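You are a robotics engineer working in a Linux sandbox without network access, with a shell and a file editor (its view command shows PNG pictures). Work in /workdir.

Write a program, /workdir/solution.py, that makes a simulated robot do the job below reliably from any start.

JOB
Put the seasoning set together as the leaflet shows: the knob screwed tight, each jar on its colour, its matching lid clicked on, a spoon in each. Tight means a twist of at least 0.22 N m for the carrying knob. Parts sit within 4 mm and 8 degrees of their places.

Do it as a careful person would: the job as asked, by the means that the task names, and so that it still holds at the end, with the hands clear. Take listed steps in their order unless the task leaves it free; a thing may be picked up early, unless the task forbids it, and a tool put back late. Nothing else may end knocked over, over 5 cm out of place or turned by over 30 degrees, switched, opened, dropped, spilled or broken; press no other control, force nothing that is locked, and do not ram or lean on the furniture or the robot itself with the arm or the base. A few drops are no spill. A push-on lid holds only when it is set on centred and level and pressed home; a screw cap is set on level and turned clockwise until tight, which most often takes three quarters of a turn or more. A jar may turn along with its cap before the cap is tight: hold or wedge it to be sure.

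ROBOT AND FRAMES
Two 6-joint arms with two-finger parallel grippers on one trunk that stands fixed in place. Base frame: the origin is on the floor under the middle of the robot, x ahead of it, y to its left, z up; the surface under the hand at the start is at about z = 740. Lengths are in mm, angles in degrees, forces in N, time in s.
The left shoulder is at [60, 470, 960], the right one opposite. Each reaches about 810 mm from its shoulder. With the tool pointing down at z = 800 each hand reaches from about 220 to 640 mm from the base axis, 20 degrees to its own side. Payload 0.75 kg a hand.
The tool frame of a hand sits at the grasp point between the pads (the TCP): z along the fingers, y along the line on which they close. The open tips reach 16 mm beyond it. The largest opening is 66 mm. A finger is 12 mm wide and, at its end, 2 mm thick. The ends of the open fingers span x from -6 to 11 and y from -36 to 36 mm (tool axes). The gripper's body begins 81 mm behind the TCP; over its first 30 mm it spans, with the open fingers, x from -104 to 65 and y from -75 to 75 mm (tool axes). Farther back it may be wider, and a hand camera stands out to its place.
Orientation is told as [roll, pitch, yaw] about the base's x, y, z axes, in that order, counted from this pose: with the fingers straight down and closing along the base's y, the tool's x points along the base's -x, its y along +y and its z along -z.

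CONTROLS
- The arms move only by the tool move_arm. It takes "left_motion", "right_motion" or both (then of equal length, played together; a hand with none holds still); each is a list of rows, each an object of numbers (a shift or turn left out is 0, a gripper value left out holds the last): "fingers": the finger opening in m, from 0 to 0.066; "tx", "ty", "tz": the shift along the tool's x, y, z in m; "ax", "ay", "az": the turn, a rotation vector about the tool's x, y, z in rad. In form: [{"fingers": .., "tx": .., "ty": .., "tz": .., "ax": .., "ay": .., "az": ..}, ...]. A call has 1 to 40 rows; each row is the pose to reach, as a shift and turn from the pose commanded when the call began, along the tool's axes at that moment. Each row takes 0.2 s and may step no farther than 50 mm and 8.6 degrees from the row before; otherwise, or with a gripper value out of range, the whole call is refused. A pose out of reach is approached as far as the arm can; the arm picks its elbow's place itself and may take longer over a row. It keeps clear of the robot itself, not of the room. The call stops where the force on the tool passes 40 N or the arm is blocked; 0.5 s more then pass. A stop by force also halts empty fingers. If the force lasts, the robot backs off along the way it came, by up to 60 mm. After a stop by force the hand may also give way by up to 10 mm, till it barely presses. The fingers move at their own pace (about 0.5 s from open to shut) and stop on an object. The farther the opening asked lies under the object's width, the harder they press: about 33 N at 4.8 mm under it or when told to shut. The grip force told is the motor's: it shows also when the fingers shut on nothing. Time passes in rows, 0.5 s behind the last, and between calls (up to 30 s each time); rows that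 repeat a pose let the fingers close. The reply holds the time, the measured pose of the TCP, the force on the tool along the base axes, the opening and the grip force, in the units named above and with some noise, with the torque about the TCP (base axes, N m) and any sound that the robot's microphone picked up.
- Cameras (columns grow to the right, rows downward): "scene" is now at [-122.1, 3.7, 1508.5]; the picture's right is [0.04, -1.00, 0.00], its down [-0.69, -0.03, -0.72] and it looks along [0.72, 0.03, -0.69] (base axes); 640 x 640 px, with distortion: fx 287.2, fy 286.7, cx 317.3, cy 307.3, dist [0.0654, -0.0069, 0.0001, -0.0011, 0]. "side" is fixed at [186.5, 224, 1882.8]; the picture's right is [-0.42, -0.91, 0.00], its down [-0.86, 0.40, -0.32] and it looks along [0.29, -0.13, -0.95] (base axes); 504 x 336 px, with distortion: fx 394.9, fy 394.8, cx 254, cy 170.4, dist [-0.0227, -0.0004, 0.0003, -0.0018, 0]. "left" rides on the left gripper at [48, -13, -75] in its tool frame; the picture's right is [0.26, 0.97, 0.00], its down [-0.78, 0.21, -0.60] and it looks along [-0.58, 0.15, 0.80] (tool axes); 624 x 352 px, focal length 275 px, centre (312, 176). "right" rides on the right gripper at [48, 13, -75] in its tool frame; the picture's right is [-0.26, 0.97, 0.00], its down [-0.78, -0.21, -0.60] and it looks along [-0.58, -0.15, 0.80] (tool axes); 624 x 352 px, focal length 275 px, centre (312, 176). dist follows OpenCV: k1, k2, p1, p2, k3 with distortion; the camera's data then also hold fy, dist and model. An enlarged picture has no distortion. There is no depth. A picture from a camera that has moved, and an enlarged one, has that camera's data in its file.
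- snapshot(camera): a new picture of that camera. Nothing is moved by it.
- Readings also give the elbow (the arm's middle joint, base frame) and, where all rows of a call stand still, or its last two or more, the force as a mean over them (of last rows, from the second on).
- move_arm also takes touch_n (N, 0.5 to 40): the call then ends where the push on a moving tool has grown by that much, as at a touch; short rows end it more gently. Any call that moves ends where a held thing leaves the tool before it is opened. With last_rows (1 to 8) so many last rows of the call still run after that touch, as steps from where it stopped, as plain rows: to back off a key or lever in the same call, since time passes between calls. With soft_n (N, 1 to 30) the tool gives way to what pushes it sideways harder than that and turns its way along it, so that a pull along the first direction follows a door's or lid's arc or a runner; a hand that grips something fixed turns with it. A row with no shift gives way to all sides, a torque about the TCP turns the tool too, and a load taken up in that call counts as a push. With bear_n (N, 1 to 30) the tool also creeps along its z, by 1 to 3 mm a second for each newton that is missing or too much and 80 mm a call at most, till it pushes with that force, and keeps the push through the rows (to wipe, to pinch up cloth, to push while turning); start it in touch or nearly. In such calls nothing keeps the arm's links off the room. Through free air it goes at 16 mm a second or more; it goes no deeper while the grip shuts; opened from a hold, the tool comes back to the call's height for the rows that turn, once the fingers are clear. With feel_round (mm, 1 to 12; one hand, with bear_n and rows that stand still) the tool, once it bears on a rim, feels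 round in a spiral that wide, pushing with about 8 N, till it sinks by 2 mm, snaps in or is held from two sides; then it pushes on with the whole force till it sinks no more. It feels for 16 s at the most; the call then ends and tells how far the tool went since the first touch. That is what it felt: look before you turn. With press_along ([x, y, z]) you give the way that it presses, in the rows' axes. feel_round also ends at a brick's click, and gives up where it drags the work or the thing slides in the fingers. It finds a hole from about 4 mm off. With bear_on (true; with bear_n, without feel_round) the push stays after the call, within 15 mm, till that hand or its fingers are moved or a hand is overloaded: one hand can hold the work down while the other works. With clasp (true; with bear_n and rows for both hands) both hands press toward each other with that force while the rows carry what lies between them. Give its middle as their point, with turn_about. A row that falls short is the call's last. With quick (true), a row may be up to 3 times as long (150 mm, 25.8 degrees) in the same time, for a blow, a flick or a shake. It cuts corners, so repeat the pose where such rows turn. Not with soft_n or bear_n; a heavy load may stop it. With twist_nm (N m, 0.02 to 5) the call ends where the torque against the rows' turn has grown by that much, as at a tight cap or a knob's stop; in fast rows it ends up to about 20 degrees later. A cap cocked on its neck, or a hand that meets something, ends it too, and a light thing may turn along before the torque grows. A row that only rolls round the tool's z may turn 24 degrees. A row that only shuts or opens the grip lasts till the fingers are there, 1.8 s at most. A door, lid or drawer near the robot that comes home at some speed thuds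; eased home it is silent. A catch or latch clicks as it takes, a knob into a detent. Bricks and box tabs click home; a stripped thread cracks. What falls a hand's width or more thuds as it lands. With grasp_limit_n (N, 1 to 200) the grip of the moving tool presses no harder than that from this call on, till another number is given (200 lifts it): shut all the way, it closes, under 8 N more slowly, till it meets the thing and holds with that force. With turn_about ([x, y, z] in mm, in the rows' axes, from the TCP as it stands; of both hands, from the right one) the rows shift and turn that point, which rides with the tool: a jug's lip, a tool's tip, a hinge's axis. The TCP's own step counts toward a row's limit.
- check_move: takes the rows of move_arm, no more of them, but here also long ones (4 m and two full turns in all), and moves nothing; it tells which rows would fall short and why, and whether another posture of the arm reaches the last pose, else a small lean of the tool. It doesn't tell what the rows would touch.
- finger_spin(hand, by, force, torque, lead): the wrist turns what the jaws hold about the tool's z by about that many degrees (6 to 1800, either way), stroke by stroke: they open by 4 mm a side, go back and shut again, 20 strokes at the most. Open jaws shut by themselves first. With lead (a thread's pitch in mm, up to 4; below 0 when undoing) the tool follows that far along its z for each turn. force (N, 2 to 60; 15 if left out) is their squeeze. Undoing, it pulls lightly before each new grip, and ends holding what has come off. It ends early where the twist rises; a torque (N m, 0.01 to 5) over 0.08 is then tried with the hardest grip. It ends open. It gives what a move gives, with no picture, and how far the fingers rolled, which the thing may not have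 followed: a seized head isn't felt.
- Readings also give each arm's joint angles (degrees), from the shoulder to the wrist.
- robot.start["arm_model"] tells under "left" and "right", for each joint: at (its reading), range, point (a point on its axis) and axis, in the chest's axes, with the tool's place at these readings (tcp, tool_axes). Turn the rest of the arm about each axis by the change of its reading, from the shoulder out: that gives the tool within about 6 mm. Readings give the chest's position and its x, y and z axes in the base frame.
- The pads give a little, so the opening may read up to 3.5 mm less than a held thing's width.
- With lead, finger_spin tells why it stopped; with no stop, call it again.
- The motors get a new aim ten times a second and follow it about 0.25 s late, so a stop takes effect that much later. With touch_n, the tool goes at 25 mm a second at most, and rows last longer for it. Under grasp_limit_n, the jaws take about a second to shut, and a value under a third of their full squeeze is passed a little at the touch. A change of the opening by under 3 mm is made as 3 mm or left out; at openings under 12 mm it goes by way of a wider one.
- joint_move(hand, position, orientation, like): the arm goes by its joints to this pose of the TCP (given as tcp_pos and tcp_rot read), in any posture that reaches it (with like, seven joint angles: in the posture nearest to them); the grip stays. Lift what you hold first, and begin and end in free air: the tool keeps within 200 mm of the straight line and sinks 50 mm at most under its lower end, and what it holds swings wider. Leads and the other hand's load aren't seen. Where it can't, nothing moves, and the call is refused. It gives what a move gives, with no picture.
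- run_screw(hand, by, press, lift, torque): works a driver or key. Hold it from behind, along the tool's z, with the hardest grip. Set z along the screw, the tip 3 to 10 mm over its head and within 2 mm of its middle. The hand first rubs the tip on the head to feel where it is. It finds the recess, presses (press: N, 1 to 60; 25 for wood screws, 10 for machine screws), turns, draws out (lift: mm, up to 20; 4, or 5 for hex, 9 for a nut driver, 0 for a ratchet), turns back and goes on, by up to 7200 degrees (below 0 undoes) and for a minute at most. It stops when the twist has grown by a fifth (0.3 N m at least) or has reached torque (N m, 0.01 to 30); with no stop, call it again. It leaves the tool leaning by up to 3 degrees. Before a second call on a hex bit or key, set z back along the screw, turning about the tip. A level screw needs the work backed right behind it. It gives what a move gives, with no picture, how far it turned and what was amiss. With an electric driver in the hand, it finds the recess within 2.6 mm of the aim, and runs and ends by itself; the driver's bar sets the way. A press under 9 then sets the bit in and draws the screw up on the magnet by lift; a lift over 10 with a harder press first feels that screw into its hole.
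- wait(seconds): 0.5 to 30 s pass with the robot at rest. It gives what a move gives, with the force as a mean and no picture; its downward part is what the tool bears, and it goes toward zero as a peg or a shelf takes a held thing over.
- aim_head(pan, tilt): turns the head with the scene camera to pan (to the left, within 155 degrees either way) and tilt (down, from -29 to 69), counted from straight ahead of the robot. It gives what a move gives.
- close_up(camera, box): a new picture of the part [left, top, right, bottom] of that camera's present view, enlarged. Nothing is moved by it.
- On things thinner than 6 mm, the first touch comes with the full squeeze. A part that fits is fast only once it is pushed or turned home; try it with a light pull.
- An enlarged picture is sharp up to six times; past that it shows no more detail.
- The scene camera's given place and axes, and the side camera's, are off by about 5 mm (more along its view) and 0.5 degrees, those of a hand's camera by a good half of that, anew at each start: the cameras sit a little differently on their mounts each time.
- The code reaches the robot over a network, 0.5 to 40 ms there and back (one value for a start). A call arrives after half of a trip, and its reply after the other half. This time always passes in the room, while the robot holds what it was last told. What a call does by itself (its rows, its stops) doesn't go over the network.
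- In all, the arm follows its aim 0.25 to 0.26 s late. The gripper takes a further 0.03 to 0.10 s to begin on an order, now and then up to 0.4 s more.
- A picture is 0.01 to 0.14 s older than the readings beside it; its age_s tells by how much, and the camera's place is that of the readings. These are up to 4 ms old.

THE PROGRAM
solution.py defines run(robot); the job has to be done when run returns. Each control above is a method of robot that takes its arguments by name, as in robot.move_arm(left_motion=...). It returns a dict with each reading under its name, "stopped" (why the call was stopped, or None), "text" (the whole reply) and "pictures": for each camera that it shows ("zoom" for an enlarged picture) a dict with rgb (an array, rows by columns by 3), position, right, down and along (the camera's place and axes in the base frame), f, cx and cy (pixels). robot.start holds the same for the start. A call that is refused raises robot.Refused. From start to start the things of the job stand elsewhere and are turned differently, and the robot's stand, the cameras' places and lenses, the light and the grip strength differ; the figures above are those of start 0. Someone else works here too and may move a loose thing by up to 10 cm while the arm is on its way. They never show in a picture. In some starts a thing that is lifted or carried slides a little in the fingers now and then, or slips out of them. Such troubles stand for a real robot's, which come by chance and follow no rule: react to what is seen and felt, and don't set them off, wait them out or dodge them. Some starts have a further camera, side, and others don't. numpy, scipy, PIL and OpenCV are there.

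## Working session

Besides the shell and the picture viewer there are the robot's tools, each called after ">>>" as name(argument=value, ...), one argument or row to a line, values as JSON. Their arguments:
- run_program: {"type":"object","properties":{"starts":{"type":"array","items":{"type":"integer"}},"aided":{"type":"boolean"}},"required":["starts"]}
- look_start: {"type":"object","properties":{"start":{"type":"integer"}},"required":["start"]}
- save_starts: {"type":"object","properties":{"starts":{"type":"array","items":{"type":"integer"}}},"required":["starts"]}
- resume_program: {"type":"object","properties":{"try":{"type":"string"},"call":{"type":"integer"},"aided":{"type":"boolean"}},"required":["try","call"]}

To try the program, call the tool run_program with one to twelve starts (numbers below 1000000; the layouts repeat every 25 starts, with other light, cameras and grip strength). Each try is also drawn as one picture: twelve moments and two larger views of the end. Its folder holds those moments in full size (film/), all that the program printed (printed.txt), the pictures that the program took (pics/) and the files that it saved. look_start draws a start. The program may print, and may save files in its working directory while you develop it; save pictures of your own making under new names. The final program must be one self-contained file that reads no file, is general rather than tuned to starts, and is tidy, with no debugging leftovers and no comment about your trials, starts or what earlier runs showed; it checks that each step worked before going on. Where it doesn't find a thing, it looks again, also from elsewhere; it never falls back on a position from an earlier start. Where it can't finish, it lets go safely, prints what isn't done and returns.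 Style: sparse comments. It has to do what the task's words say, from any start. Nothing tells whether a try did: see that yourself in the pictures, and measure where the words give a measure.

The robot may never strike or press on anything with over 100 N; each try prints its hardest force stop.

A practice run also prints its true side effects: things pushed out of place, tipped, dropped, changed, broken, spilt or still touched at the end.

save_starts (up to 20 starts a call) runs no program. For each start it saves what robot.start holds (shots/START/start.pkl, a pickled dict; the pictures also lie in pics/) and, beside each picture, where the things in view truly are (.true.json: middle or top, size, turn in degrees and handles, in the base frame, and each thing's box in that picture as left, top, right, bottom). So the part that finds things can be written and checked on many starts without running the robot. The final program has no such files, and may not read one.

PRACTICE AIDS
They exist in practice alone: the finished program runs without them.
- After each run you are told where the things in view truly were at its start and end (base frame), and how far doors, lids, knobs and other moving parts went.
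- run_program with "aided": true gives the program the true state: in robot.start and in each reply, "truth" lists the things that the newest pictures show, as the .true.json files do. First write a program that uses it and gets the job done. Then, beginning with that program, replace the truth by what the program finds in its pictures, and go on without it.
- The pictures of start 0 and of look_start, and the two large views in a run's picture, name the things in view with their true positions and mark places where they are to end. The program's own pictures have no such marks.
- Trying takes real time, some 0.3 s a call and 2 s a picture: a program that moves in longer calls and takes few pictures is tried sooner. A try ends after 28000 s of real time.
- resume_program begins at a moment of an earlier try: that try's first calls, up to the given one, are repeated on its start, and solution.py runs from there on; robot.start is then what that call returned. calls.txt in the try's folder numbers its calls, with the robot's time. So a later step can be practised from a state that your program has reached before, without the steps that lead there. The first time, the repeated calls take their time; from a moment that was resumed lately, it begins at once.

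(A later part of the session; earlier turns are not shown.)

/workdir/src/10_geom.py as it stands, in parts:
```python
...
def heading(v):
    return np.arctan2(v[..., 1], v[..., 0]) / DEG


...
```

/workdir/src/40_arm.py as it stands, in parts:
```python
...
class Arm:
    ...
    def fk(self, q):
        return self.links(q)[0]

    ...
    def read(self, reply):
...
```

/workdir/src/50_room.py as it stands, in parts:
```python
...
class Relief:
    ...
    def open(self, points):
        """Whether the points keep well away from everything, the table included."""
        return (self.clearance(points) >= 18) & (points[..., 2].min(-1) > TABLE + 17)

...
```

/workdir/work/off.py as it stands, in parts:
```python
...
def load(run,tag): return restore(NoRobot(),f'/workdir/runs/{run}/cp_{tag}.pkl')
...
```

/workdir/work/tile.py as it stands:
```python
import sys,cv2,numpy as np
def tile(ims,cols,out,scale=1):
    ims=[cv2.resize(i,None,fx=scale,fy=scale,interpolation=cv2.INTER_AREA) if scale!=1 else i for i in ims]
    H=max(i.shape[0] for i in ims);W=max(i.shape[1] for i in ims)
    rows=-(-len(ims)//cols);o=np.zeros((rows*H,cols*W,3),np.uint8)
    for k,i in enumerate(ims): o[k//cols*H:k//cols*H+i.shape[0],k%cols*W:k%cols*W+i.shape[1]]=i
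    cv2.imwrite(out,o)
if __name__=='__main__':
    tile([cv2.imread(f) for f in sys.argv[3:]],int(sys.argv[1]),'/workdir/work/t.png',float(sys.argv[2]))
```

```bash
cd /workdir && cat src/80_job.py; cat work/e12.py; cat work/e14.py
```

```text
# ---------------------------------------------------------------- the job

# How high each part ends on what carries it, and how far above that it meets its opening.
LEVELS = {'short spacer': (PLATE_TOP, 132.5), 'guard': (PLATE_TOP + 22, 110.5), 'long spacer': (PLATE_TOP + 50, 82.5),
          'knob': (PLATE_TOP + 120, 12.5), 'jar': (SEAT_FLOOR, 32.8), 'lid': (60.7, 9.3), 'spoon': (-41, 55)}
SIDES = np.arange(0, 360, 90)
TIGHT = 0.45


class Job(Hands):
    def __init__(self, robot):
        super().__init__(robot)
        self.missing += [Thing(kind) for kind in ('stand', 'rack', 'guard', 'peg board')]
        self.missing += [Thing(kind, None, colour) for kind in ('lid', 'jar') for colour in COLOURS]
        self.missing += [Thing(kind) for kind in ('knob', 'long spacer') + ('spoon',) * 4 + ('short spacer',)]
        self.parts = {thing.name: thing for thing in self.missing}
        self.spoons = [thing for thing in self.missing if thing.kind == 'spoon']
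        self.stand, self.guard, self.seats = self.parts['stand'], self.parts['guard'], {}
        self.gathered = self.stationed = self.tight = False

    def look_round(self):
        """Finds the things, calibrates the arms on them and maps what else is in the way."""
        view = self.overview()
        self.take_stock(view)
        if self.stand not in self.things:
            self.head = None
            raise Mishap('the stand is nowhere to be seen')
        self.surface, self.clutter = carve(view, [], self.things)
        for arm in self.arms:
            self.calibrate_camera(arm)
        views = self.calibrate_arms(self.stand, view)
        for each in views:
            self.take_stock(each, FOUND + 0.08)
        self.missing = [t for t in self.missing if t.kind not in ('rack', 'peg board')]
        self.surface, self.clutter = carve(view, views, self.things)
        disc = Shape().turned([(17, SEAT_FLOOR - 1), (17, SEAT_FLOOR + 1)]).core_and_halo()[0]
        shares = {(colour, seat): shown(views + [view], colour, apply(self.stand.T, disc + (*seat, 0)))
                  for colour in COLOURS for seat in SEATS}
        order = max(itertools.permutations(SEATS), key=lambda seats: sum(map(shares.get, zip(COLOURS, seats))))
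        self.seats = dict(zip(COLOURS, order))

    def gather(self):
        """Hunts for the parts that are hidden from the head, and looks closer at doubtful ones."""
        for _ in range(2):
            if self.missing:
                self.hunt(list(self.missing), self.survey(), all)
            unfound = len(self.missing)
            for thing in [t for t in self.things if t.doubtful and t.kind not in PERIODS]:
                with contextlib.suppress(Mishap):
                    self.examine(thing)
            if len(self.missing) == unfound:
                break
        self.gathered = True

    def in_the_way(self, station):
        loose = [t for t in self.things if t.kind not in PERIODS and t.parent is None]
        return [t for t in loose if np.abs(apply(inv(station) @ t.T, t.shape.cloud(7.0))[:, :2]).max(1).min()
                < (100 if t.kind in ('spoon', 'short spacer') else 115)]

    def choose_station(self):
        """A place for the stand where the right hand reaches it from straight above, and the left one at a slant."""
        self.reserved = np.zeros(CELLS, bool)
        room = self.room([t for t in self.things if t.kind not in PERIODS] + [self.stand])
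        plate = self.stand.shape.cloud(10.0)

        def cost(T):
            reach = (max(self.right.radial(T[:3, 3]) - 495, 0) / 14) ** 2 + (max(self.left.radial(T[:3, 3]) - 660, 0) / 18) ** 2
            spare = room[cells(apply(T, plate))].min()
            return reach + np.interp(spare, (0, 6, 15, 30), (100, 6, 1, 0)) + 0.7 * len(self.in_the_way(T))

        return min((flat(x, y, heading(np.array([x, y, 0]) - self.right.shoulder) + turn) for turn in (0, 22, 45, 67)
                    for x in range(320, 470, 10) for y in range(-200, -10, 10)), key=cost)

    def bring_stand(self):
        """Clears a place within good reach and moves the stand there."""
        if not self.holder(self.stand):
            self.station = self.choose_station()
        self.reserved = np.abs(apply(inv(self.station), GRID)[..., :2]).max(-1) < 112
        self.note('station', None, None, self.station[:2, 3], [t.name for t in self.in_the_way(self.station)])
        for thing in self.in_the_way(self.station):
            self.relocate(thing, self.left if thing.kind == 'spoon' else self.right)
        poses = self.station @ flat(0, 0, SIDES, 0)
        goal = Goal(poses, np.zeros(4), shifted(poses, 40 * UP))
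        self.set_down(self.fetch(self.stand, goal, self.arms, TILTS, np.inf), goal)
        self.stationed = True

    def watch(self, arm, point):
        """Brings the idle arm's camera to look at a point from the side."""
        poses, cost = self.viewpoints(arm, point, 270, (35, 45, 55, 65))
        cameras = (poses @ arm.camera.T)[:, :3, 3]
        cost += 2 * np.abs(unit((point - cameras)[:, :2]) @ unit((point - arm.other.camera.pos)[:2])) - 3 * poses[:, 2, 2]
        if len(poses):
            self.travel(arm, poses[np.argmin(cost)], WIDE)
        return len(poses) > 0

    def built(self):
        return self.group(self.stand)

    def level_stand(self):
        """Lays the stand's model flat again, and tells how it may have moved."""
        self.stand.T = flat(*self.stand.pos[:2], heading(self.stand.T[:3, 0]))
        free = {self.stand: freedom((4, 4, 1.5), (0.25, 0.25, 1.5))}
        if self.guard.parent is self.stand:
            free[self.guard] = freedom((0.2, 0.2, 0.1), (0.2, 0.2, 1))
        return free

    def measure(self, arm, place, watched):
        """Measures the held thing and its place together, by one camera or both."""
        thing, other = arm.held, arm.other
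        views, free = [arm.view()], {**self.level_stand(), thing: self.play(arm, 1.0)}
        if place.parent is not self.stand:
            free[place.parent] = freedom((0.6, 0.6, 0.2), (0.3, 0.3, 0))
        if watched:
            views.append(other.view(np.vstack([corners(self.stand), corners(thing)])))
            free[other.tool] = freedom(3, 0.5)
        before = inv(place.world) @ thing.world  #!
        outlines, _ = fit([(v, bodies, 8) for v in views for bodies in (self.built(), [thing])], free, self.things)
        for v in views:  #!
            self.note('measure ' + thing.name, v, outlines, to_twist(inv(before) @ inv(place.world) @ thing.world))
        if min(support([o for o in outlines if (o.body is thing) == held]) for held in (True, False)) < 0.35:
            raise Mishap(f'the {thing.name} or the stand does not look as it should')

    def lower(self, arm, place, height, pace, aside=(0, 0, 0)):
        """Brings the held thing to that height over its place."""
        arm.move(shifted(place.world, height * UP + aside) @ inv(arm.held.T), pace)

    def work_in(self, arm, place, height, play):
        """Moves a thing that rests on a rim about, till it is within that play of its height; tells whether it is."""
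        thing = arm.held
        aim = shifted(place.world, height * UP) @ inv(thing.T)
        if thing.kind == 'knob':
            paths = [aim @ thing.T @ flat(0, 0, 40 * eased(7), 0) @ inv(thing.T)]
        else:
            paths = [shifted(aim, rot(2, np.arange(k, k + 180, 22.5)) @ (1.2 + k / 240, 0, 0)) for k in range(0, 900, 180)]
        for k, path in enumerate(paths):
            if arm.miss(thing.T[:3, 3])[2] < play and (k or thing.kind != 'knob'):
                break
            arm.follow(arm.ik(path))
            self.note('work', None, None, arm.miss(thing.T[:3, 3]).round(1))
        return arm.miss(thing.T[:3, 3])[2] < play

    def enter(self, arm, place, depth):
        """Lowers the held thing into the opening of its place; tries again where it catches."""
        thing, entry = arm.held, LEVELS[arm.held.kind][1]
        self.travel(arm, shifted(place.world, (entry + 28) * UP) @ inv(thing.T))
        self.check_hold(arm)
        watched = self.watch(arm.other, apply(place.world, (entry - 20) * UP))
        for aside in ((0, 0), (0, 0), (1.5, 0), (-1.5, 0), (0, 1.5), (0, -1.5)):
            aside = rot(2, arm.q[0]) @ (*aside, 0)
            self.measure(arm, place, watched)
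            for height in (16, 10, 5):
                self.lower(arm, place, entry + height, 3, aside)
                self.note('stage', None, None, height, arm.miss(thing.T[:3, 3]).round(1))
                arm.trim(thing.T[:3, 3], 0.8 if height > 10 else 0.6)
                if height == 10:
                    self.measure(arm, place, watched)
            self.lower(arm, place, entry - 9, 1.2, aside)
            self.note('in', None, None, arm.miss(thing.T[:3, 3]).round(1))
            if self.work_in(arm, Frame(shifted(place.world, aside)), entry - 9, 9 - depth):
                return
            arm.lift(37, 12)
        raise Mishap(f'the {thing.name} does not go in')

    def bring(self, thing, carrier, arms, tilts=STEEP, drops=(0,), depth=4):
        """Fetches a part and starts it into its place; returns the arm, the place and how far it may drop there."""
        level, entry = LEVELS[thing.kind]
        spot = rot(2, self.skew() / 2)[:2, :2] @ self.seats[thing.colour] if thing.kind == 'jar' else (0, 0)
        turn, drop = np.array(list(itertools.product(SIDES if thing is self.guard else TURNS, drops)), float).T
        places = flat(*spot, turn, level)
        poses = carrier.world @ places
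        goal = Goal(shifted(poses, np.outer(drop, UP)), drop / 12, shifted(poses, (entry + 25) * UP))
        arm = self.fetch(thing, goal, arms, tilts)
        i = self.choose(arm, goal)
        place = Frame(places[i], carrier)
        self.enter(arm, place, depth)
        return arm, place, drop[i]

    def inspect(self, view, thing, shift=2.0, turn=2.0):
        """Measures a part on the stand; tells how well each body then agrees with the picture."""
        last = thing.T  #!
        free = {**self.level_stand(), thing: thing.unturned(freedom(shift, (2, 2, turn)))}
        outlines, _ = fit([(view, self.built(), 6), (view, [thing], 2 * shift)], free, self.things)
        self.note('inspect ' + thing.name, view, outlines, to_twist(inv(last) @ thing.T))
        return {body: support([o for o in outlines if o.body is body]) for body in self.built()}

    def confirm(self, arm, thing, place):
        """Checks that the part sits in its place, from several sides if in doubt. If not, it counts as loose again."""
        for look in range(3):
            thing.T = place
            if look:
                self.look_at(arm, thing)
            seen = self.inspect(arm.view(), thing)[thing] > 0.42
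            if seen and norm((thing.T - place)[:3, 3]) < 6.5 and angle_between(thing.T[:3, 2], UP) < 7:
                thing.T = pose(place[:3, 3], rot(2, heading(thing.T[:3, 0])))
                return
        if seen:
            thing.attach(None)
        else:
            self.lose(thing)
        raise Mishap(f'the {thing.name} is not in its place')

    def leave(self, arm, place):
        thing = arm.held
        self.release(arm, place.parent)
        thing.T = place.T
        arm.lift(55)
        self.confirm(arm, thing, place.T)

    def thread(self, thing):
        """Slides a spacer or the guard down the post."""
        arms, tilts = (self.arms, TILTS) if thing is self.guard else ([self.right], STEEP + (36,))
        arm, place, drop = self.bring(thing, self.stand, arms, tilts, (0, 12, 24, 36, 48))
        self.lower(arm, place, drop + 10, 20)
        arm.trim(thing.T[:3, 3])
        self.lower(arm, place, drop - 1, 4)
        self.note('down', None, None, drop, arm.miss(thing.T[:3, 3]).round(1))
        self.leave(arm, place)

    def skew(self):
        return wrap(heading(self.guard.T[:3, 0]), 90)

    def measure_skew(self, arm):
        """Measures how the guard and the stand under it are turned, trying other turns where they look wrong."""
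        view, stand, guard = arm.view(), self.stand, self.guard
        for part in (guard, stand):
            last, skew, results = stand.T, heading(guard.T[:3, 0]), []
            for turn in sorted(range(-42, 43, 7), key=abs):
                stand.T = last @ flat(0, 0, -turn * (part is stand), 0)
                guard.T = flat(0, 0, skew + turn, LEVELS['guard'][0])
                results.append((self.inspect(view, guard, 0.5, 3)[part], stand.T, guard.T))
                if results[-1][0] > 0.68:
                    break
            score, stand.T, guard.T = max(results, key=lambda r: r[0])
            guard.T = flat(0, 0, heading(guard.T[:3, 0]), LEVELS['guard'][0])
            if score < 0.42:
                raise Mishap(f'the {part.name} does not look as it should')

    def square_guard(self):
        """Nudges the guard near a corner with shut fingers until its holes are over the seats."""
        arm, guard = self.right, self.guard
        for _ in range(4):
            if abs(self.skew()) < 1.2:
                return
            self.park(arm.other)
            way = np.sign(self.skew())
            beside, touch = (flat(0, 0, SIDES, 0) @ pose((x, -68 * way, 13), rot(2, 90 * way) @ TOOL_DOWN) for x in (96, 89))
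            side = np.argmin(self.varied(self.rate(arm, guard.world @ beside, 0, self.relief([guard, self.stand]))))
            self.travel(arm, shifted(guard.world @ beside[side], 35 * UP), 0)
            self.measure_skew(arm)
            pivot, turn = guard.world, 0
            for T in (beside[side], touch[side]):
                arm.trim()
                arm.move(pivot @ T, 8)
            for _ in range(5):
                skew = self.skew()
                if skew * way < 0.6:
                    break
                arm.follow(arm.ik(pivot @ flat(0, 0, turn - skew * eased(abs(skew) / 1.2), 0) @ touch[side]))
                turn, guard.T = turn - skew, guard.T @ flat(0, 0, -skew, 0)
                self.measure_skew(arm)
            arm.move(pivot @ flat(0, 0, turn, 0) @ beside[side], 8)
            arm.lift(50)
            self.measure_skew(arm)
        raise Mishap('the guard does not stay over the seats')

    def regrip_knob(self, knob):
        """Turns the open hand back and shuts it centred on the knob; tells how far the knob has yet to go."""
        arm = self.right

        def grasp():
            return np.r_[arm.ik(pose(apply(knob.world, (0, 0, 27)), TOOL_DOWN))[:5], -160]

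        if not arm.synced or norm(arm.tool.pos - knob.middle) > 25:
            self.travel(arm, shifted(arm.fk(grasp()), 40 * UP), opening('knob', 14))
            arm.move(arm.fk(grasp()), 10)
        arm.roll(-160, 22)
        view = arm.view()
        outlines, _ = fit([(view, self.built(), 4)], {**self.level_stand(), knob: freedom((0.2, 0.2, 1.5), (0.3, 0.3, 0))}, self.things)
        self.note('knob', view, outlines, knob.T[:3, 3].round(1), round(self.skew(), 1))
        arm.follow([grasp()])
        arm.trim()
        arm.follow([grasp()])
        arm.grip(0)
        arm.hold = 'knob'
        if not self.holds(arm):
            raise Mishap('the fingers missed the knob')
        return knob.T[2, 3] - LEVELS['knob'][0]

    def screw(self, knob):
        """Screws the knob down stroke by stroke, bearing on the stand so that it does not turn along."""
        arm, snug = self.right, False
        if knob.parent is not self.stand:
            self.square_guard()
            self.bring(knob, self.stand, [arm], (0,))
            self.release(arm, self.stand)
            knob.T = flat(0, 0, 0, knob.T[2, 3])
        for _ in range(14):
            left = self.regrip_knob(knob)
            arm.press(16 if left < 2 else 10)
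            if snug:
                while arm.twist < TIGHT and arm.goal[5] < -80:
                    arm.roll(arm.goal[5] + 4, 3)
                snug = self.tight = arm.twist >= TIGHT
            else:
                snug = arm.roll(160, 9 if left < 2 else 14, twist_nm=0.15)
            self.note('stroke', None, None, round(left, 1), round(arm.twist, 2), round(arm.q[5]), round(heading(self.stand.T[:3, 0]), 1))
            arm.load = 0
            arm.rest()
            arm.grip(opening('knob', 14))
            if self.tight:
                arm.lift(40)
                return self.confirm(arm, knob, flat(0, 0, 0, LEVELS['knob'][0]))
            if abs(self.skew()) > 2.2 and left < 3.2:
                self.square_guard()
        raise Mishap('the knob does not get tight')

    def seat(self, jar):
        arm, place, _ = self.bring(jar, self.stand, [self.right])
        self.lower(arm, place, 9, 4)
        self.lower(arm, place, -2, 2)
        self.note('down', None, None, arm.miss(jar.T[:3, 3]).round(1))
        self.leave(arm, place)

    def cap(self, lid):
        """Sets the lid on its jar and presses harder and harder until it is heard to snap."""
        arm = self.right
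        arm.clicked = False
        _, place, _ = self.bring(lid, self.parts[lid.colour + ' jar'], [arm], depth=3)
        for force in (6, 11, 16, 21, 26):
            stopped = arm.press(force)
            self.note('press', None, None, force, arm.miss(lid.T[:3, 3]).round(1), self.robot.last['right_ft_force'], arm.clicked)
            if arm.clicked:
                return self.leave(arm, place)
            if stopped:
                break
        arm.load = 0
        arm.rest()
        raise Mishap(f'the {lid.name} does not snap on')

    def add_spoon(self, lid):
        loose = self.locate(*[s for s in self.spoons if self.stand not in s.chain()])
        spoon = min(loose, key=lambda s: self.left.radial(s.pos))
        arm, place, _ = self.bring(spoon, lid, [self.right], TILTS)
        self.lower(arm, place, 12, 8)
        arm.trim(apply(spoon.T, 50 * UP))
        self.lower(arm, place, 0, 3)
        self.note('down', None, None, arm.miss(spoon.T[:3, 3]).round(1))
        self.leave(arm, place)

    def review(self):
        """Looks the finished set over once more."""
        self.park(self.left)
        for spoon in [t for t in self.built() if t.kind == 'spoon']:
            self.look_at(self.right, spoon)
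            self.confirm(self.right, spoon, spoon.T)

    def steps(self):
        """What is left to do, in the leaflet's order."""
        built, lids = self.built(), [self.parts[colour + ' lid'] for colour in COLOURS]
        stack = [self.parts[name] for name in ('short spacer', 'guard', 'long spacer')]
        jars = [self.parts[colour + ' jar'] for colour in COLOURS]
        return ([('finding the stand', self.look_round)] * (not self.seats)
                + [('finding the parts', self.gather)] * (not self.gathered)
                + [('moving the stand', self.bring_stand)] * (not self.stationed)
                + [(t.name, lambda t=t: self.thread(t)) for t in stack if t not in built]
                + [('knob', lambda: self.screw(self.parts['knob']))] * (not self.tight)
                + [(t.name, lambda t=t: self.seat(t)) for t in jars if t not in built]
                + [(t.name, lambda t=t: self.cap(t)) for t in lids if t not in built]
                + [(f'spoon in the {t.colour} jar', lambda t=t: self.add_spoon(t)) for t in lids if len(self.group(t)) < 2])

    def recover(self):
        """Frees the hands after a mishap and looks at how things stand."""
        for arm in self.arms:
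            if arm.held and not self.holds(arm):
                self.lose(arm.held)
                arm.held = None
            arm.load = WEIGHTS.get(arm.hold, 0) if arm.held else 0
            if arm.hold and not arm.held and 2 < arm.width < GRIPS[arm.hold][2] + 5:
                arm.grip(opening(arm.hold, 14))
        for arm in self.arms:
            if not arm.held and norm(arm.tool.pos - arm.other.tool.pos) < 130 and arm.tool.pos[2] > TABLE + 200:
                arm.move(self.stand_off(arm, arm.fk(arm.goal)), 20)
        for arm in self.arms:
            if arm.held:
                self.park(arm.other)
                goal = self.free_places(arm.held, arm, arm)
                if np.isfinite(goal.costs).any():
                    self.set_down(arm, goal)
        if self.seats:
            self.survey()
        far = self.right.radial(self.stand.pos) > 540 or self.left.radial(self.stand.pos) > 720
        if far and self.parts['long spacer'] not in self.built():
            self.stationed = False

    def assemble(self):
        """Works through the steps, trying each again after mishaps; tells whether all were done."""
        failures, upset = collections.Counter(), False
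        while max(failures.values(), default=0) < 7:
            name, step = (self.steps() + [('the last check', self.review)])[0]
            self.failures = failures[name]
            try:
                if upset:
                    self.recover()
                else:
                    step()
                    self.passed(name)  #!
                    if step == self.review:
                        return True
                upset = False
            except Exception as mishap:
                self.failed(mishap)  #!
                print(f'Trouble with {name}: {mishap}.')
                failures[name] += 1
                upset = True
        return False

    def withdraw(self):
        """Puts down what is still held, and takes the hands away."""
        for _ in range(3):
            with contextlib.suppress(Mishap, self.robot.Refused):
                if any(arm.held for arm in self.arms):
                    self.recover()
                return self.park(*self.arms)


def run(robot):
    job = Job(robot)
    done = job.assemble()
    job.withdraw()
    print('The set is assembled.' if done else f'Not done: {", ".join(n for n, _ in job.steps()) or "the last check"}.')
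def experiment(robot):
    job=Job(Counted(robot));done=job.assemble();job.withdraw();print('done' if done else [n for n,_ in job.steps()],f'real {time.time()-T0:.0f}')

def guard_trials(job):
    until(job,'guard');guard=job.guard
    def enter(self,arm,place,depth):
        thing, entry = arm.held, LEVELS[arm.held.kind][1]
        self.travel(arm, shifted(place.world, (entry + 28) * UP) @ inv(thing.T))
        self.check_hold(arm)
        watched = self.watch(arm.other, apply(place.world, (entry - 20) * UP))
        print(arm.side,arm.q.round(),round(angle_between(-arm.tool.axis,UP)),round(arm.radial(place.pos)))
        for a in ((0,0),(0,0),(0,0),(2.5,0),(-2.5,0),(0,2.5),(0,-2.5),(0,0),(4,0),(0,4)):
            aside = rot(2, arm.q[0]) @ (*a, 0);loc=lambda:(rot(2,-arm.q[0])@arm.miss(thing.T[:3,3])).round(1)
            self.measure(arm, place, watched);s0=self.stand.pos.copy();ms=[]
            for height in (16, 10, 5):
                self.lower(arm, place, entry + height, 3, aside);ms.append(loc())
                arm.trim(thing.T[:3, 3], 0.8 if height > 10 else 0.6)
                if height == 10: self.measure(arm, place, watched)
            self.lower(arm, place, entry - 9, 1.2, aside);ms.append(loc());n=self.robot.n
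            ok=self.work_in(arm, Frame(shifted(place.world, aside)), entry - 9, 9 - depth);n=self.robot.n-n
            ms.append(loc());self.measure(arm,place,watched)
            print(a,*ms,n,ok,(thing.pos-place.pos)[2].round()-entry,(self.stand.pos-s0)[:2].round(1))
            arm.lift(37, 12)
        raise KeyError
    Job.enter=enter
    job.thread(guard)
def stall(job):
    until(job,'moving the stand')
    plan=job.plan(job.stand,None,[job.right],{'stand':(46,)});job.pick(job.stand,plan);arm=job.right
    show=lambda:print(arm.goal[[1,2,4]].round(1),(arm.goal-arm.q)[[1,2,4]].round(1),arm.miss().round(),job.robot.last['right_ft_force'])
    show()
    try:
        for k in range(6): arm.lift(15,4);show()
        for k in range(2): job.robot.wait(seconds=2);arm.follow([arm.goal]);show()
        arm.lift(-90,10);show()
        arm.lift(90,12);show()
        arm.lift(-90,10);show()
        arm.lift(90,30);show()
    except Mishap as m: print(m);show()
def experiment(robot):
    job=Job(Counted(robot))
    (stall if layout(robot)==9 else guard_trials)(job)
```

```bash
cd /workdir && ls runs/032_start25 | head -80; grep -n "measure guard" runs/032_start25/log.txt | head -30; cat runs/032_start25/printed.txt | tail -30; cat work/harness.py 2>/dev/null | head -120; ls work
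```

```text
calls.txt
cp_finding_the_parts.pkl
cp_finding_the_stand.pkl
cp_moving_the_stand.pkl
cp_short_spacer.pkl
film
film.png
log.txt
map_finding_the_parts.png
map_finding_the_stand.png
map_moving_the_stand.png
map_short_spacer.png
moves.pkl
n0018_9.jpg
n0020_0.jpg
n0023_1.jpg
n0025_2.jpg
n0027_3.jpg
n0029_4.jpg
n0031_5.jpg
n0035_6.jpg
n0037_7.jpg
n0039_8.jpg
n0041_9.jpg
n0043_0.jpg
n0045_1.jpg
n0048_2.jpg
n0048_3.jpg
n0054_4.jpg
n0054_5.jpg
n0057_6.jpg
n0059_7.jpg
n0064_8.jpg
n0066_9.jpg
n0072_0.jpg
n0074_1.jpg
n0079_2.jpg
n0081_3.jpg
n0087_4.jpg
n0089_5.jpg
n0094_6.jpg
n0096_7.jpg
n0103_8.jpg
n0105_9.jpg
n0110_0.jpg
n0112_1.jpg
n0119_2.jpg
n0121_3.jpg
n0126_4.jpg
n0128_5.jpg
n0135_6.jpg
n0137_7.jpg
n0142_8.jpg
n0144_9.jpg
n0147_0.jpg
n0147_1.jpg
n0151_2.jpg
n0151_3.jpg
n0159_4.jpg
n0163_5.jpg
n0165_6.jpg
n0170_7.jpg
n0172_8.jpg
n0175_0.jpg
n0175_9.jpg
n0179_1.jpg
n0179_2.jpg
n0188_3.jpg
n0188_4.jpg
n0191_5.jpg
n0191_6.jpg
n0195_7.jpg
n0195_8.jpg
n0204_0.jpg
n0204_9.jpg
n0207_1.jpg
n0207_2.jpg
n0211_3.jpg
n0211_4.jpg
n0220_5.jpg
95:[175] measure guard 0.58 0.8 [ 1.1 -1.4 -2.1 -0.1  0.3  0.2]
96:[175] measure guard 0.91 0.77 0.8 [ 1.1 -1.4 -2.1 -0.1  0.3  0.2]
97:[179] measure guard 0.3 0.79 [ 0.7  0.3 -2.4 -0.   0.2 -0. ]
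98:[179] measure guard 0.9 0.67 0.82 [ 0.7  0.3 -2.4 -0.   0.2 -0. ]
104:[188] measure guard 0.5 0.82 [ 0.8  0.1 -2.2 -0.1  0.4  0.1]
105:[188] measure guard 0.89 0.71 0.83 [ 0.8  0.1 -2.2 -0.1  0.4  0.1]
106:[191] measure guard 0.4 0.82 [ 1.1  0.2 -2.4 -0.1  0.2 -0. ]
107:[191] measure guard 0.89 0.71 0.86 [ 1.1  0.2 -2.4 -0.1  0.2 -0. ]
108:[195] measure guard 0.64 0.79 [ 0.2  0.2 -2.4  0.   0.3  0.1]
109:[195] measure guard 0.9 0.64 0.81 [ 0.2  0.2 -2.4  0.   0.3  0.1]
115:[204] measure guard 0.46 0.81 [ 0.5 -0.3 -2.2 -0.2  0.5 -0. ]
116:[204] measure guard 0.9 0.79 0.83 [ 0.5 -0.3 -2.2 -0.2  0.5 -0. ]
117:[207] measure guard 0.4 0.8 [ 1.1  0.3 -2.3 -0.1  0.3 -0. ]
118:[207] measure guard 0.9 0.71 0.84 [ 1.1  0.3 -2.3 -0.1  0.3 -0. ]
119:[211] measure guard 0.3 0.83 [ 0.7  0.1 -2.4 -0.   0.2  0. ]
120:[211] measure guard 0.91 0.57 0.81 [ 0.7  0.1 -2.4 -0.   0.2  0. ]
126:[220] measure guard 0.67 0.82 [ 0.5  0.1 -2.3 -0.1  0.4  0. ]
127:[220] measure guard 0.92 0.8 0.83 [ 0.5  0.1 -2.3 -0.1  0.4  0. ]
128:[223] measure guard 0.38 0.78 [ 1.5  0.3 -2.3 -0.1  0.3 -0.1]
129:[223] measure guard 0.91 0.6 0.85 [ 1.5  0.3 -2.3 -0.1  0.3 -0.1]
130:[227] measure guard 0.42 0.8 [ 0.7  0.4 -2.4 -0.   0.3  0.1]
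131:[227] measure guard 0.91 0.5 0.81 [ 0.7  0.4 -2.4 -0.   0.3  0.1]
137:[236] measure guard 0.5 0.82 [ 0.3  0.2 -2.3 -0.1  0.5 -0. ]
138:[236] measure guard 0.91 0.5 0.82 [ 0.3  0.2 -2.3 -0.1  0.5 -0. ]
139:[239] measure guard 0.56 0.83 [ 1.2  0.1 -2.4 -0.1  0.3 -0. ]
140:[239] measure guard 0.92 0.62 0.84 [ 1.2  0.1 -2.4 -0.1  0.3 -0. ]
141:[243] measure guard 0.46 0.83 [ 0.6  0.4 -2.5  0.1  0.3 -0.1]
142:[243] measure guard 0.91 0.75 0.83 [ 0.6  0.4 -2.5  0.1  0.3 -0.1]
143:[247] measure guard 0.21 0.83 [ 0.4  0.3 -2.4 -0.1  0.2  0.2]
144:[247] measure guard 0.87 0.64 0.84 [ 0.4  0.3 -2.4 -0.1  0.2  0.2]
left [-58.  39.  63.  -8.  37.  12.] 42 662
(0, 0) [0.5 0.  3.9] [0.5 0.5 0.2] [-0.3 -0.9  0.9] [2.6 0.5 9.4] [3.1 2.9 9.7] 5 False -0.5 [-0.4 -0. ]
(0, 0) [-0.5  0.4 -0.5] [0.4 0.  0.9] [-0.2 -0.1 -0.1] [ 3.1 -0.6  9.5] [3.8 3.  9.4] 5 False -0.5 [ 0.1 -0.6]
(0, 0) [-1.9 -0.4 -3. ] [2.5 0.7 2.3] [-0.4  0.5 -0.9] [ 3.2 -0.7  9.7] [3.3 3.5 9.7] 5 False -0.5 [ 0.  -0.4]
(2.5, 0) [-0.1 -1.2  0.7] [1.2 0.4 2.3] [1.1 0.5 1.1] [ 2.5 -0.8  9.7] [3.5 3.  9.7] 5 False -0.5 [-0.4 -0.5]
(-2.5, 0) [-1.6  0.2 -8.4] [ 0.4  0.4 -1.7] [-0.   0.5  0.7] [ 0.1 -1.5  3.2] [ 0.1 -1.5  3.2] 0 True -6.5 [-0.7 -0.4]
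(0, 2.5) [ 0.3 -1.3  3.1] [0.5 1.3 0. ] [0.5 1.2 0.9] [ 2.1 -1.   9.5] [3.7 2.3 9.7] 5 False -0.5 [ 0.1 -0.1]
(0, -2.5) [-0.2 -1.4 -0.7] [-0.  -0.2  0.3] [ 0.1 -0.3 -0.5] [2.8 0.3 9.4] [4.  3.  9.3] 5 False -0.5 [-0.3 -0.4]
(0, 0) [-1.   0.2  0.4] [ 1.3  0.2 -0.4] [ 0.3 -0.3  0.5] [ 3.4 -0.5  9.6] [3.7 3.  9.6] 5 False -0.5 [-0.5 -0.2]
(4, 0) [-1.7 -1.2 -3.8] [1.1 1.3 1.4] [-0.1  1.7  1.1] [ 3.2 -0.5  9.6] [4.1 2.4 9.6] 5 False 0.5 [ 0.2 -0.5]
(0, 4) [ 0.6 -0.2  0.8] [ 0.1 -0.2  0.4] [ 0.1 -0.3  0.5] [ 2.9 -0.5  9.7] [3.9 3.  9.8] 5 False -0.5 [-0.2 -0.4]
enter:2208 <bring:1812 <thread:1849 <guard_trials:2210 <experiment:2226 <run:2149 KeyError()
# ---- development harness
import sys, os, pickle, time, traceback, json
np.set_printoptions(precision=2, suppress=True, linewidth=200)
class Counted:
    def __init__(s, robot, n=0): s._r=robot; s.n=n; s.last=robot.start; s.truth=robot.start.get('truth'); s.secs=0
    def __getattr__(s, k):
        v=getattr(s._r,k)
        if k in('start','Refused') or not callable(v): return v
        def f(**a):
            s.n+=1; t=time.time()
            try: r=v(**a)
            finally: s.secs+=time.time()-t
            if 'left_tcp_pos' in r: s.last=r
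            if r.get('truth') is not None: s.truth=r['truth']
            if r.get('stopped'):
                log(f'[{s.n}] STOP',r['stopped'])
                if 'torque grew' not in r['stopped']: print(f'[{s.n}] STOP',r['stopped'][:90])
            if r.get('heard'):
                log(f'[{s.n}] SOUND',r['heard'])
                if r['heard']!='snap': print(f'[{s.n}] SOUND',r['heard'])
            return r
        return f
MOVES=[]
_send=Arm.send
def send_(self,aims,width=None,**o):
    r=_send(self,aims,width,**o)
    if norm((self.aim_for(self.q)-aims[-1])[:3,3])>25 and not r['stopped']: print('FAR',self.robot.n,self.side,(self.aim_for(self.q)-aims[-1])[:3,3].round(),self.q.round(),r['text'][:r['text'].find('t: ')][:200])
    MOVES.append(dict(n=self.robot.n,side=self.side,goal=self.goal.copy(),q=self.q.copy(),way=self.way.copy(),bias=self.bias.copy(),rows=len(aims),F=r[self.side+'_ft_force'],M=r[self.side+'_ft_torque'],w=self.width,held=self.held and self.held.kind,t=r['t'],miss=self.tool.T[:3,3]-self.fk(self.goal)[:3,3]))
    return r
Arm.send=send_
QUIET=set()
def note_(self,tag,view,outlines,*extra):
    n=self.robot.n;sup=[]
    if view is not None:
        im=np.ascontiguousarray(view.rgb[...,::-1])
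        for o in outlines:
            if o.view is not view: continue
            o.place(); sup.append(round(o.support(),2))
            for p in o.uv[::2]:
                q=p*16
                if np.abs(q).max()<1e6: cv2.circle(im,(int(q[0]),int(q[1])),12,(0,255,0),-1,cv2.LINE_AA,4)
        cv2.putText(im,f'{n} {tag}',(5,im.shape[0]-8),0,.7,(0,0,255),2)
        note_.k=getattr(note_,'k',0)+1
        if im.shape[1]<1000: cv2.imwrite(f'n{n:04d}_{note_.k%10}.jpg',im)
    tr=[t for t in self.robot.truth or [] if 'base' in t['name']]
    if tr:
        now=np.r_[tr[0]['centre'][:2],tr[0]['yaw']]
        if np.abs(now-getattr(note_,'stand',0)).max()>1.5: note_.stand=now;log('   true stand',now,'est',self.stand.pos[:2].round(1))
    log(f'[{n}]',tag,*sup,*[np.round(e/[1,1,1,DEG,DEG,DEG],1) if isinstance(e,np.ndarray) and e.shape==(6,) else e for e in extra])
def log(*a):
    with open('log.txt','a') as f: print(*a,file=f)
Eyes.note=note_
def _named():
    d={('g',k):v for k,v in globals().items() if isinstance(v,(type,Shape)) or k=='TRUNK'}
    d.update({('s',k):v for k,v in SHAPES.items()});d.update({('f',k):v for k,v in FINGERS.items()});return d
def checkpoint(job,tag):
    ids={id(v):k for k,v in _named().items()};ids[id(job.robot)]=('r',0)
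    class P(pickle.Pickler):
        def persistent_id(s,o): return ids.get(id(o))
    with open(f'cp_{tag}.pkl','wb') as f: P(f).dump((job.robot.n,job))
    save_map(job,tag)
    log(f'== {tag} call {job.robot.n} t={job.robot.last["t"]} real={time.time()-T0:.0f} incalls={job.robot.secs:.0f}')
def save_map(job,tag):
    h=job.heights();cl=np.maximum(job.clutter,SURROUNDINGS)
    im=np.dstack([job.surface*110+60*job.reserved,np.clip((h-cl)*1.2+70*(h>cl),0,255),np.clip(cl*.8+50*(cl>0),0,255)]).astype(np.uint8)
    cv2.imwrite(f'map_{tag}.png',im[::-1,::-1])
def restore(robot,path):
    r=Counted(robot);names=_named();names[('r',0)]=r
    class U(pickle.Unpickler):
        def persistent_load(s,k): return names[tuple(k)]
    r.n,job=U(open(path,'rb')).load()
    for t in job.spoons+list(job.parts.values()): t.__dict__.pop('looks',0);t.__dict__.setdefault('not_at',[]);t.__dict__.setdefault('doubtful',False)
    job.wanted=();job.__dict__.setdefault('failures',0);job.__dict__.setdefault('random',np.random.default_rng(0))
    job.guard=job.parts['guard']
    for a in job.arms:
        a.clicked=False
        if robot.start: a.read(robot.start)
    return job
T0=time.time()
def run(robot):
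    try: experiment(robot)
    except Exception: print(' <'.join(f'{f.name}:{f.lineno}' for f in traceback.extract_tb(sys.exc_info()[2])[::-1]),repr(sys.exc_info()[1]))
    finally: pickle.dump(MOVES,open('moves.pkl','wb'))
def truth(job,*names):
    job.robot.snapshot(camera='scene')
    print([(t['name'][:8],*map(int,t['centre']),t['yaw'],t.get('tilt')) for t in job.robot.truth if any(n in t['name'] for n in names)])
def brief(r):
    t=r['text'];return t[:t.find('left_tcp_pos')][:600].replace('\n',' ')

Job.passed=lambda job,name: checkpoint(job,name.replace('spoon in the','spoon').replace(' ','_'))
def failed_(job,m):
    log('** FAILED',repr(m))
    if not isinstance(m,Mishap): print(' <'.join(f'{f.name}:{f.lineno}' for f in traceback.extract_tb(m.__traceback__)[::-1]))
Job.failed=failed_
_recover=Job.recover
def recover_(job):
    log('** recover');recover_.k=getattr(recover_,'k',0)+1;checkpoint(job,f'rec{recover_.k}');print(f'  [{job.robot.n}]',end=' ');_recover(job)
Job.recover=recover_
BASES={0: [511, -15], 1: [535, -47], 2: [524, 28], 3: [470, 38], 4: [480, -90], 5: [563, -3], 6: [386, 18], 7: [541, -167], 8: [534, -43], 9: [629, -101], 10: [547, -180], 11: [508, 53], 12: [567, -78], 13: [529, -70], 14: [504, -57]}
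def layout(robot):
    t=[t for t in robot.start['truth'] if 'base' in t['name']][0]['centre']
    return min(BASES,key=lambda s:abs(BASES[s][0]-t[0])+abs(BASES[s][1]-t[1]))
def until(job,name):
    steps=job.steps
    class Done(Exception): pass
    def st():
        r=steps()
        if r[0][0]==name: raise Done
        return r
    job.__class__.steps_=job.__class__.steps
    Job.steps=lambda self: st()
    try: job.assemble()
    except Done: pass
    finally: Job.steps=Job.steps_
def true_of(job,name):
    job.robot.snapshot(camera='scene')
    return [(*map(round,t['centre']),t['yaw'],t.get('tilt')) for t in job.robot.truth if name in t['name']]
arm_err.pkl
arm_err.py
build.py
c_guard.png
c_jar.png
c_knob.png
c_lid.png
c_long.png
c_short.png
c_stand.png
cal_finger.py
cal_obj.py
calib.py
carve.py
det.py
det2.py
dev.py
e1.py
e10.py
e11.py
e12.py
e13.py
e14.py
e2.py
e3.py
e4.py
e5.py
e6.py
e7.py
e8.py
e9.py
fall.py
fall2.py
far.py
harness.py
lib.py
m0.png
m1.png
m2.png
mont.py
mount.pkl
mv.py
off.py
seen.py
sol_a.py
sub.py
sv.py
t.png
t1.png
things_0.pkl
things_1.pkl
things_10.pkl
things_11.pkl
things_12.pkl
things_13.pkl
things_14.pkl
things_2.pkl
things_3.pkl
things_4.pkl
things_5.pkl
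things_6.pkl
things_7.pkl
things_8.pkl
things_9.pkl
tile.py
x_lib.py
```

```bash
cd /workdir && python3 work/tile.py 2 1.3 runs/032_start25/n0191_5.jpg runs/032_start25/n0191_6.jpg runs/032_start25/n0195_7.jpg runs/032_start25/n0195_8.jpg
```

```text
(no output)
```

View /workdir/work/t.png

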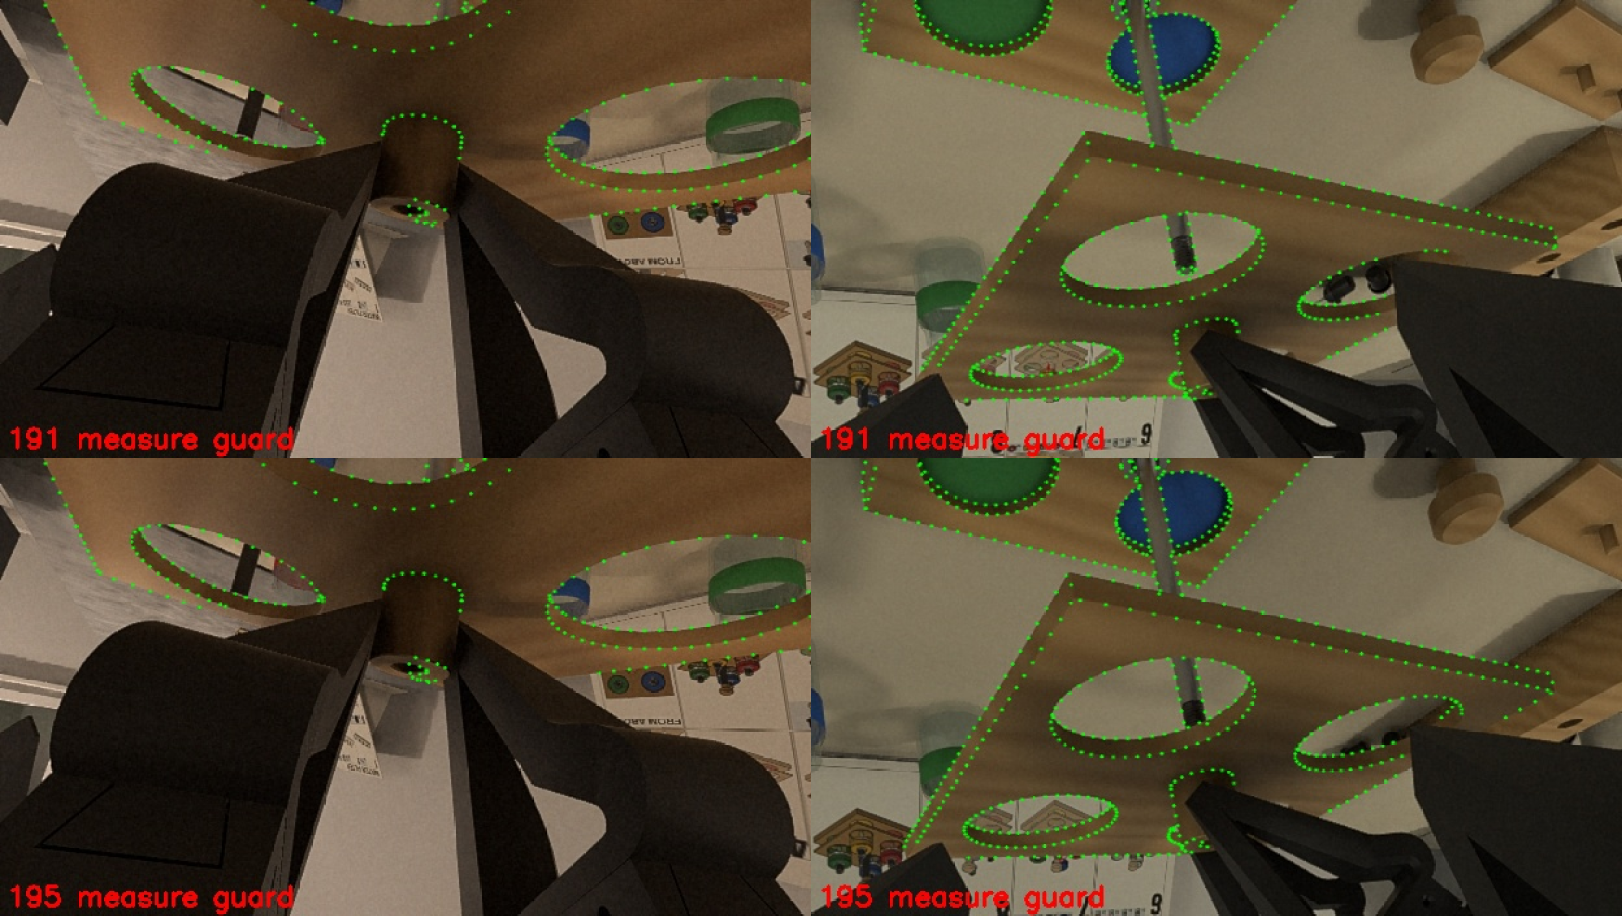

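```bash
cd /workdir && cat runs/032_start34/printed.txt | tail -22; for r in runs/03[12]_*; do echo $r; grep "true stand" $r/log.txt | head -5; done; python3 - <<'E'
import json,glob,math
for s in range(15):
    f=glob.glob(f'shots/{s}/pics/*scene*.true.json')
    d=json.load(open(f[0])); d=d if isinstance(d,list) else d.get('things',d)
    o=[]
    for t in d:
        if any(k in t['name'] for k in('guard','base')):
            c=t['centre'];o.append((t['name'][:10],c[:2],'R',round(math.hypot(c[0]-60,c[1]+470)),'L',round(math.hypot(c[0]-60,c[1]-470))))
    print(s,o)
E
```

```text
[46.9 64.3 22.9] [-2.2  0.2  0.4] [ -2.  -1. -24.] [14.1, 9.6, -17.7]
FAR 65 right [ -1.  -2. -40.] [33. 49. 64. -4. 24.  5.] 
the right arm did not get through: it fell short
[49.  63.6 24.2] [0.1 0.  0.2] [1. 0. 2.] [2.1, 2.5, -7.7]
runs/031_start25
   true stand [511. -15. -89.] est [508.1 -21.3]
runs/031_start26
   true stand [535. -48.  21.] est [522.9 -43.7]
runs/031_start27
   true stand [524.  28.  85.] est [515.1  23.1]
runs/031_start28
   true stand [470.  38. -84.] est [460.7  35.5]
   true stand [ 371. -106. -108.] est [ 368.6 -114.3]
   true stand [ 377. -102. -108.] est [ 376.2 -110.3]
   true stand [ 379. -111. -112.] est [ 374.6 -109.4]
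   true stand [ 380. -116. -115.] est [ 374.8 -116.8]
runs/031_start29
   true stand [480. -90. -90.] est [474.  -85.4]
runs/031_start30
   true stand [563.  -4.  79.] est [568.1  -2.1]
runs/031_start31
   true stand [386.  18. -99.] est [376.1  24.9]
runs/031_start32
   true stand [ 541. -167.  179.] est [ 541.1 -156.2]
runs/031_start33
   true stand [534. -43. -93.] est [530.9 -34.8]
runs/031_start34
   true stand [ 629. -101.  100.] est [641.8 -98.6]
   true stand [ 631. -101.   99.] est [633.9 -98.8]
   true stand [ 629. -184.   91.] est [ 636.4 -178.1]
   true stand [ 627. -185.   90.] est [ 630.5 -182.4]
   true stand [ 398. -103.   93.] est [400.9 -96.9]
runs/031_start35
   true stand [ 547. -180.  175.] est [ 543.9 -183.5]
runs/031_start37
   true stand [ 567.  -78. -100.] est [561.5 -75.6]
runs/032_start25
   true stand [511. -15. -89.] est [508.1 -21.4]
   true stand [398. -99. -88.] est [400.7 -97.7]
   true stand [397. -97. -87.] est [399.3 -95.9]
runs/032_start26
   true stand [535. -48.  21.] est [523.  -43.8]
   true stand [534. -77.  21.] est [523.  -43.8]
   true stand [364. -91.  10.] est [371.6 -76.1]
   true stand [364. -97.   8.] est [369.8 -82.3]
runs/032_start28
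   true stand [470.  38. -84.] est [460.8  35.4]
   true stand [488. -18. -82.] est [460.8  35.4]
   true stand [492. -55. -84.] est [485.5 -37.3]
runs/032_start29
   true stand [480. -90. -90.] est [473.9 -85.4]
   true stand [ 382. -102. -110.] est [384.1 -98.3]
   true stand [ 380. -103. -110.] est [381.3 -99.2]
   true stand [ 379. -101. -109.] est [379.  -98.6]
runs/032_start34
   true stand [ 629. -101.  100.] est [641.7 -98.6]
   true stand [ 627. -103.  100.] est [ 630.2 -100.1]
0 [('seasoning ', [511.0, -15.0], 'R', 641, 'L', 662), ('jar guard', [517.0, 187.0], 'R', 800, 'L', 538)]
1 [('seasoning ', [535.0, -47.0], 'R', 636, 'L', 702), ('jar guard', [535.0, 181.0], 'R', 806, 'L', 556)]
2 [('seasoning ', [524.0, 28.0], 'R', 681, 'L', 641), ('jar guard', [474.0, 301.0], 'R', 875, 'L', 447)]
3 [('seasoning ', [470.0, 38.0], 'R', 653, 'L', 596), ('jar guard', [462.0, 276.0], 'R', 847, 'L', 446)]
4 [('seasoning ', [480.0, -90.0], 'R', 566, 'L', 700), ('jar guard', [595.0, 115.0], 'R', 793, 'L', 642)]
5 [('seasoning ', [563.0, -3.0], 'R', 686, 'L', 690), ('jar guard', [507.0, 207.0], 'R', 811, 'L', 519)]
6 [('seasoning ', [386.0, 18.0], 'R', 587, 'L', 557), ('jar guard', [434.0, 224.0], 'R', 788, 'L', 448)]
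7 [('seasoning ', [541.0, -167.0], 'R', 568, 'L', 798), ('jar guard', [537.0, 108.0], 'R', 749, 'L', 599)]
8 [('seasoning ', [534.0, -43.0], 'R', 638, 'L', 698), ('jar guard', [493.0, 160.0], 'R', 764, 'L', 533)]
9 [('seasoning ', [629.0, -101.0], 'R', 678, 'L', 806), ('jar guard', [490.0, 129.0], 'R', 737, 'L', 549)]
10 [('seasoning ', [547.0, -180.0], 'R', 567, 'L', 812), ('jar guard', [470.0, 128.0], 'R', 725, 'L', 534)]
11 [('seasoning ', [508.0, 53.0], 'R', 689, 'L', 612), ('jar guard', [536.0, 287.0], 'R', 894, 'L', 510)]
12 [('seasoning ', [567.0, -78.0], 'R', 641, 'L', 747), ('jar guard', [493.0, 126.0], 'R', 737, 'L', 553)]
13 [('seasoning ', [529.0, -70.0], 'R', 616, 'L', 715), ('jar guard', [450.0, 135.0], 'R', 720, 'L', 514)]
14 [('seasoning ', [504.0, -57.0], 'R', 606, 'L', 689), ('jar guard', [495.0, 179.0], 'R', 781, 'L', 523)]
```

```bash
cd /workdir && cat work/off.py; cat work/mv.py; python3 - <<'E'
exec(open('/workdir/work/off.py').read())
import pickle
for run in('032_start25','032_start29','032_start26'):
    job=load(run,'short_spacer')
    M=pickle.load(open(f'runs/{run}/moves.pkl','rb'))
    for side,arm in (('left',job.left),('right',job.right)):
        m=[m for m in M if m['side']==side][-1]
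        T=arm.fk(m['q']);C=T@arm.camera.T
        d=job.stand.pos+(0,0,150)-C[:3,3]
        print(run,side,m['q'].round(),'cam->post',d.round(),'heading',heading(d).round(),'offset',arm.offset.round(1))
E
ls runs/032_start25/pics | tail -5
```

```text
import glob,os
os.makedirs('/tmp/off',exist_ok=True);os.chdir('/tmp/off')
exec(''.join(open(f).read() for f in sorted(glob.glob('/workdir/src/*.py')))+open('/workdir/work/harness.py').read())
class NoRobot: start={}
def load(run,tag): return restore(NoRobot(),f'/workdir/runs/{run}/cp_{tag}.pkl')
def save(n,im): cv2.imwrite(n,im[...,::-1])
exec(open('/workdir/work/fall.py').read().split("def patch")[1].join(['def patch','']))
def picture(run,n):
    f=[f for f in glob.glob(f'/workdir/runs/{run}/pics/{n:03d}_*.json') if 'true' not in f][0]
    D=json.load(open(f));D['rgb']=cv2.imread([x for x in glob.glob(f[:-4]+'*') if not x.endswith('json')][0])[...,::-1];D['name']=f.split('_')[-1][:-5];return D
def hand_view(job,run,n):
    D=picture(run,n);arm=job.left if D['name']=='left' else job.right
    arm.locate(camera_pose(D)@inv(arm.mount));return arm.view_from(arm.tool.T,D)
def head_view(job,run,n):
    return View(mosaic([picture(run,n+k) for k in range(len(job.tiles))]),job.head,[TRUNK])
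import pickle,sys,numpy as np
np.set_printoptions(precision=2,suppress=True,linewidth=220,floatmode='fixed',sign=' ')
M=pickle.load(open(f'runs/{sys.argv[1]}/moves.pkl','rb'));a,b=map(int,sys.argv[2:4])
for m in M:
    if a<=m['n']<=b: print(m['n'],m['side'][0],f"{m['rows']:2d} t{m['t']:.1f}",'e',m['goal']-m['q'],''.join('-0+'[int(w)+1] for w in m['way']),'miss',m['miss'].round(1),'F',np.round(m['F']).astype(int),'w',m['w'])
353_zoom.png
362_left.json
362_left.png
363_zoom.json
363_zoom.pngTraceback (most recent call last):
  File "<stdin>", line 5, in <module>
FileNotFoundError: [Errno 2] No such file or directory: 'runs/032_start25/moves.pkl'
```

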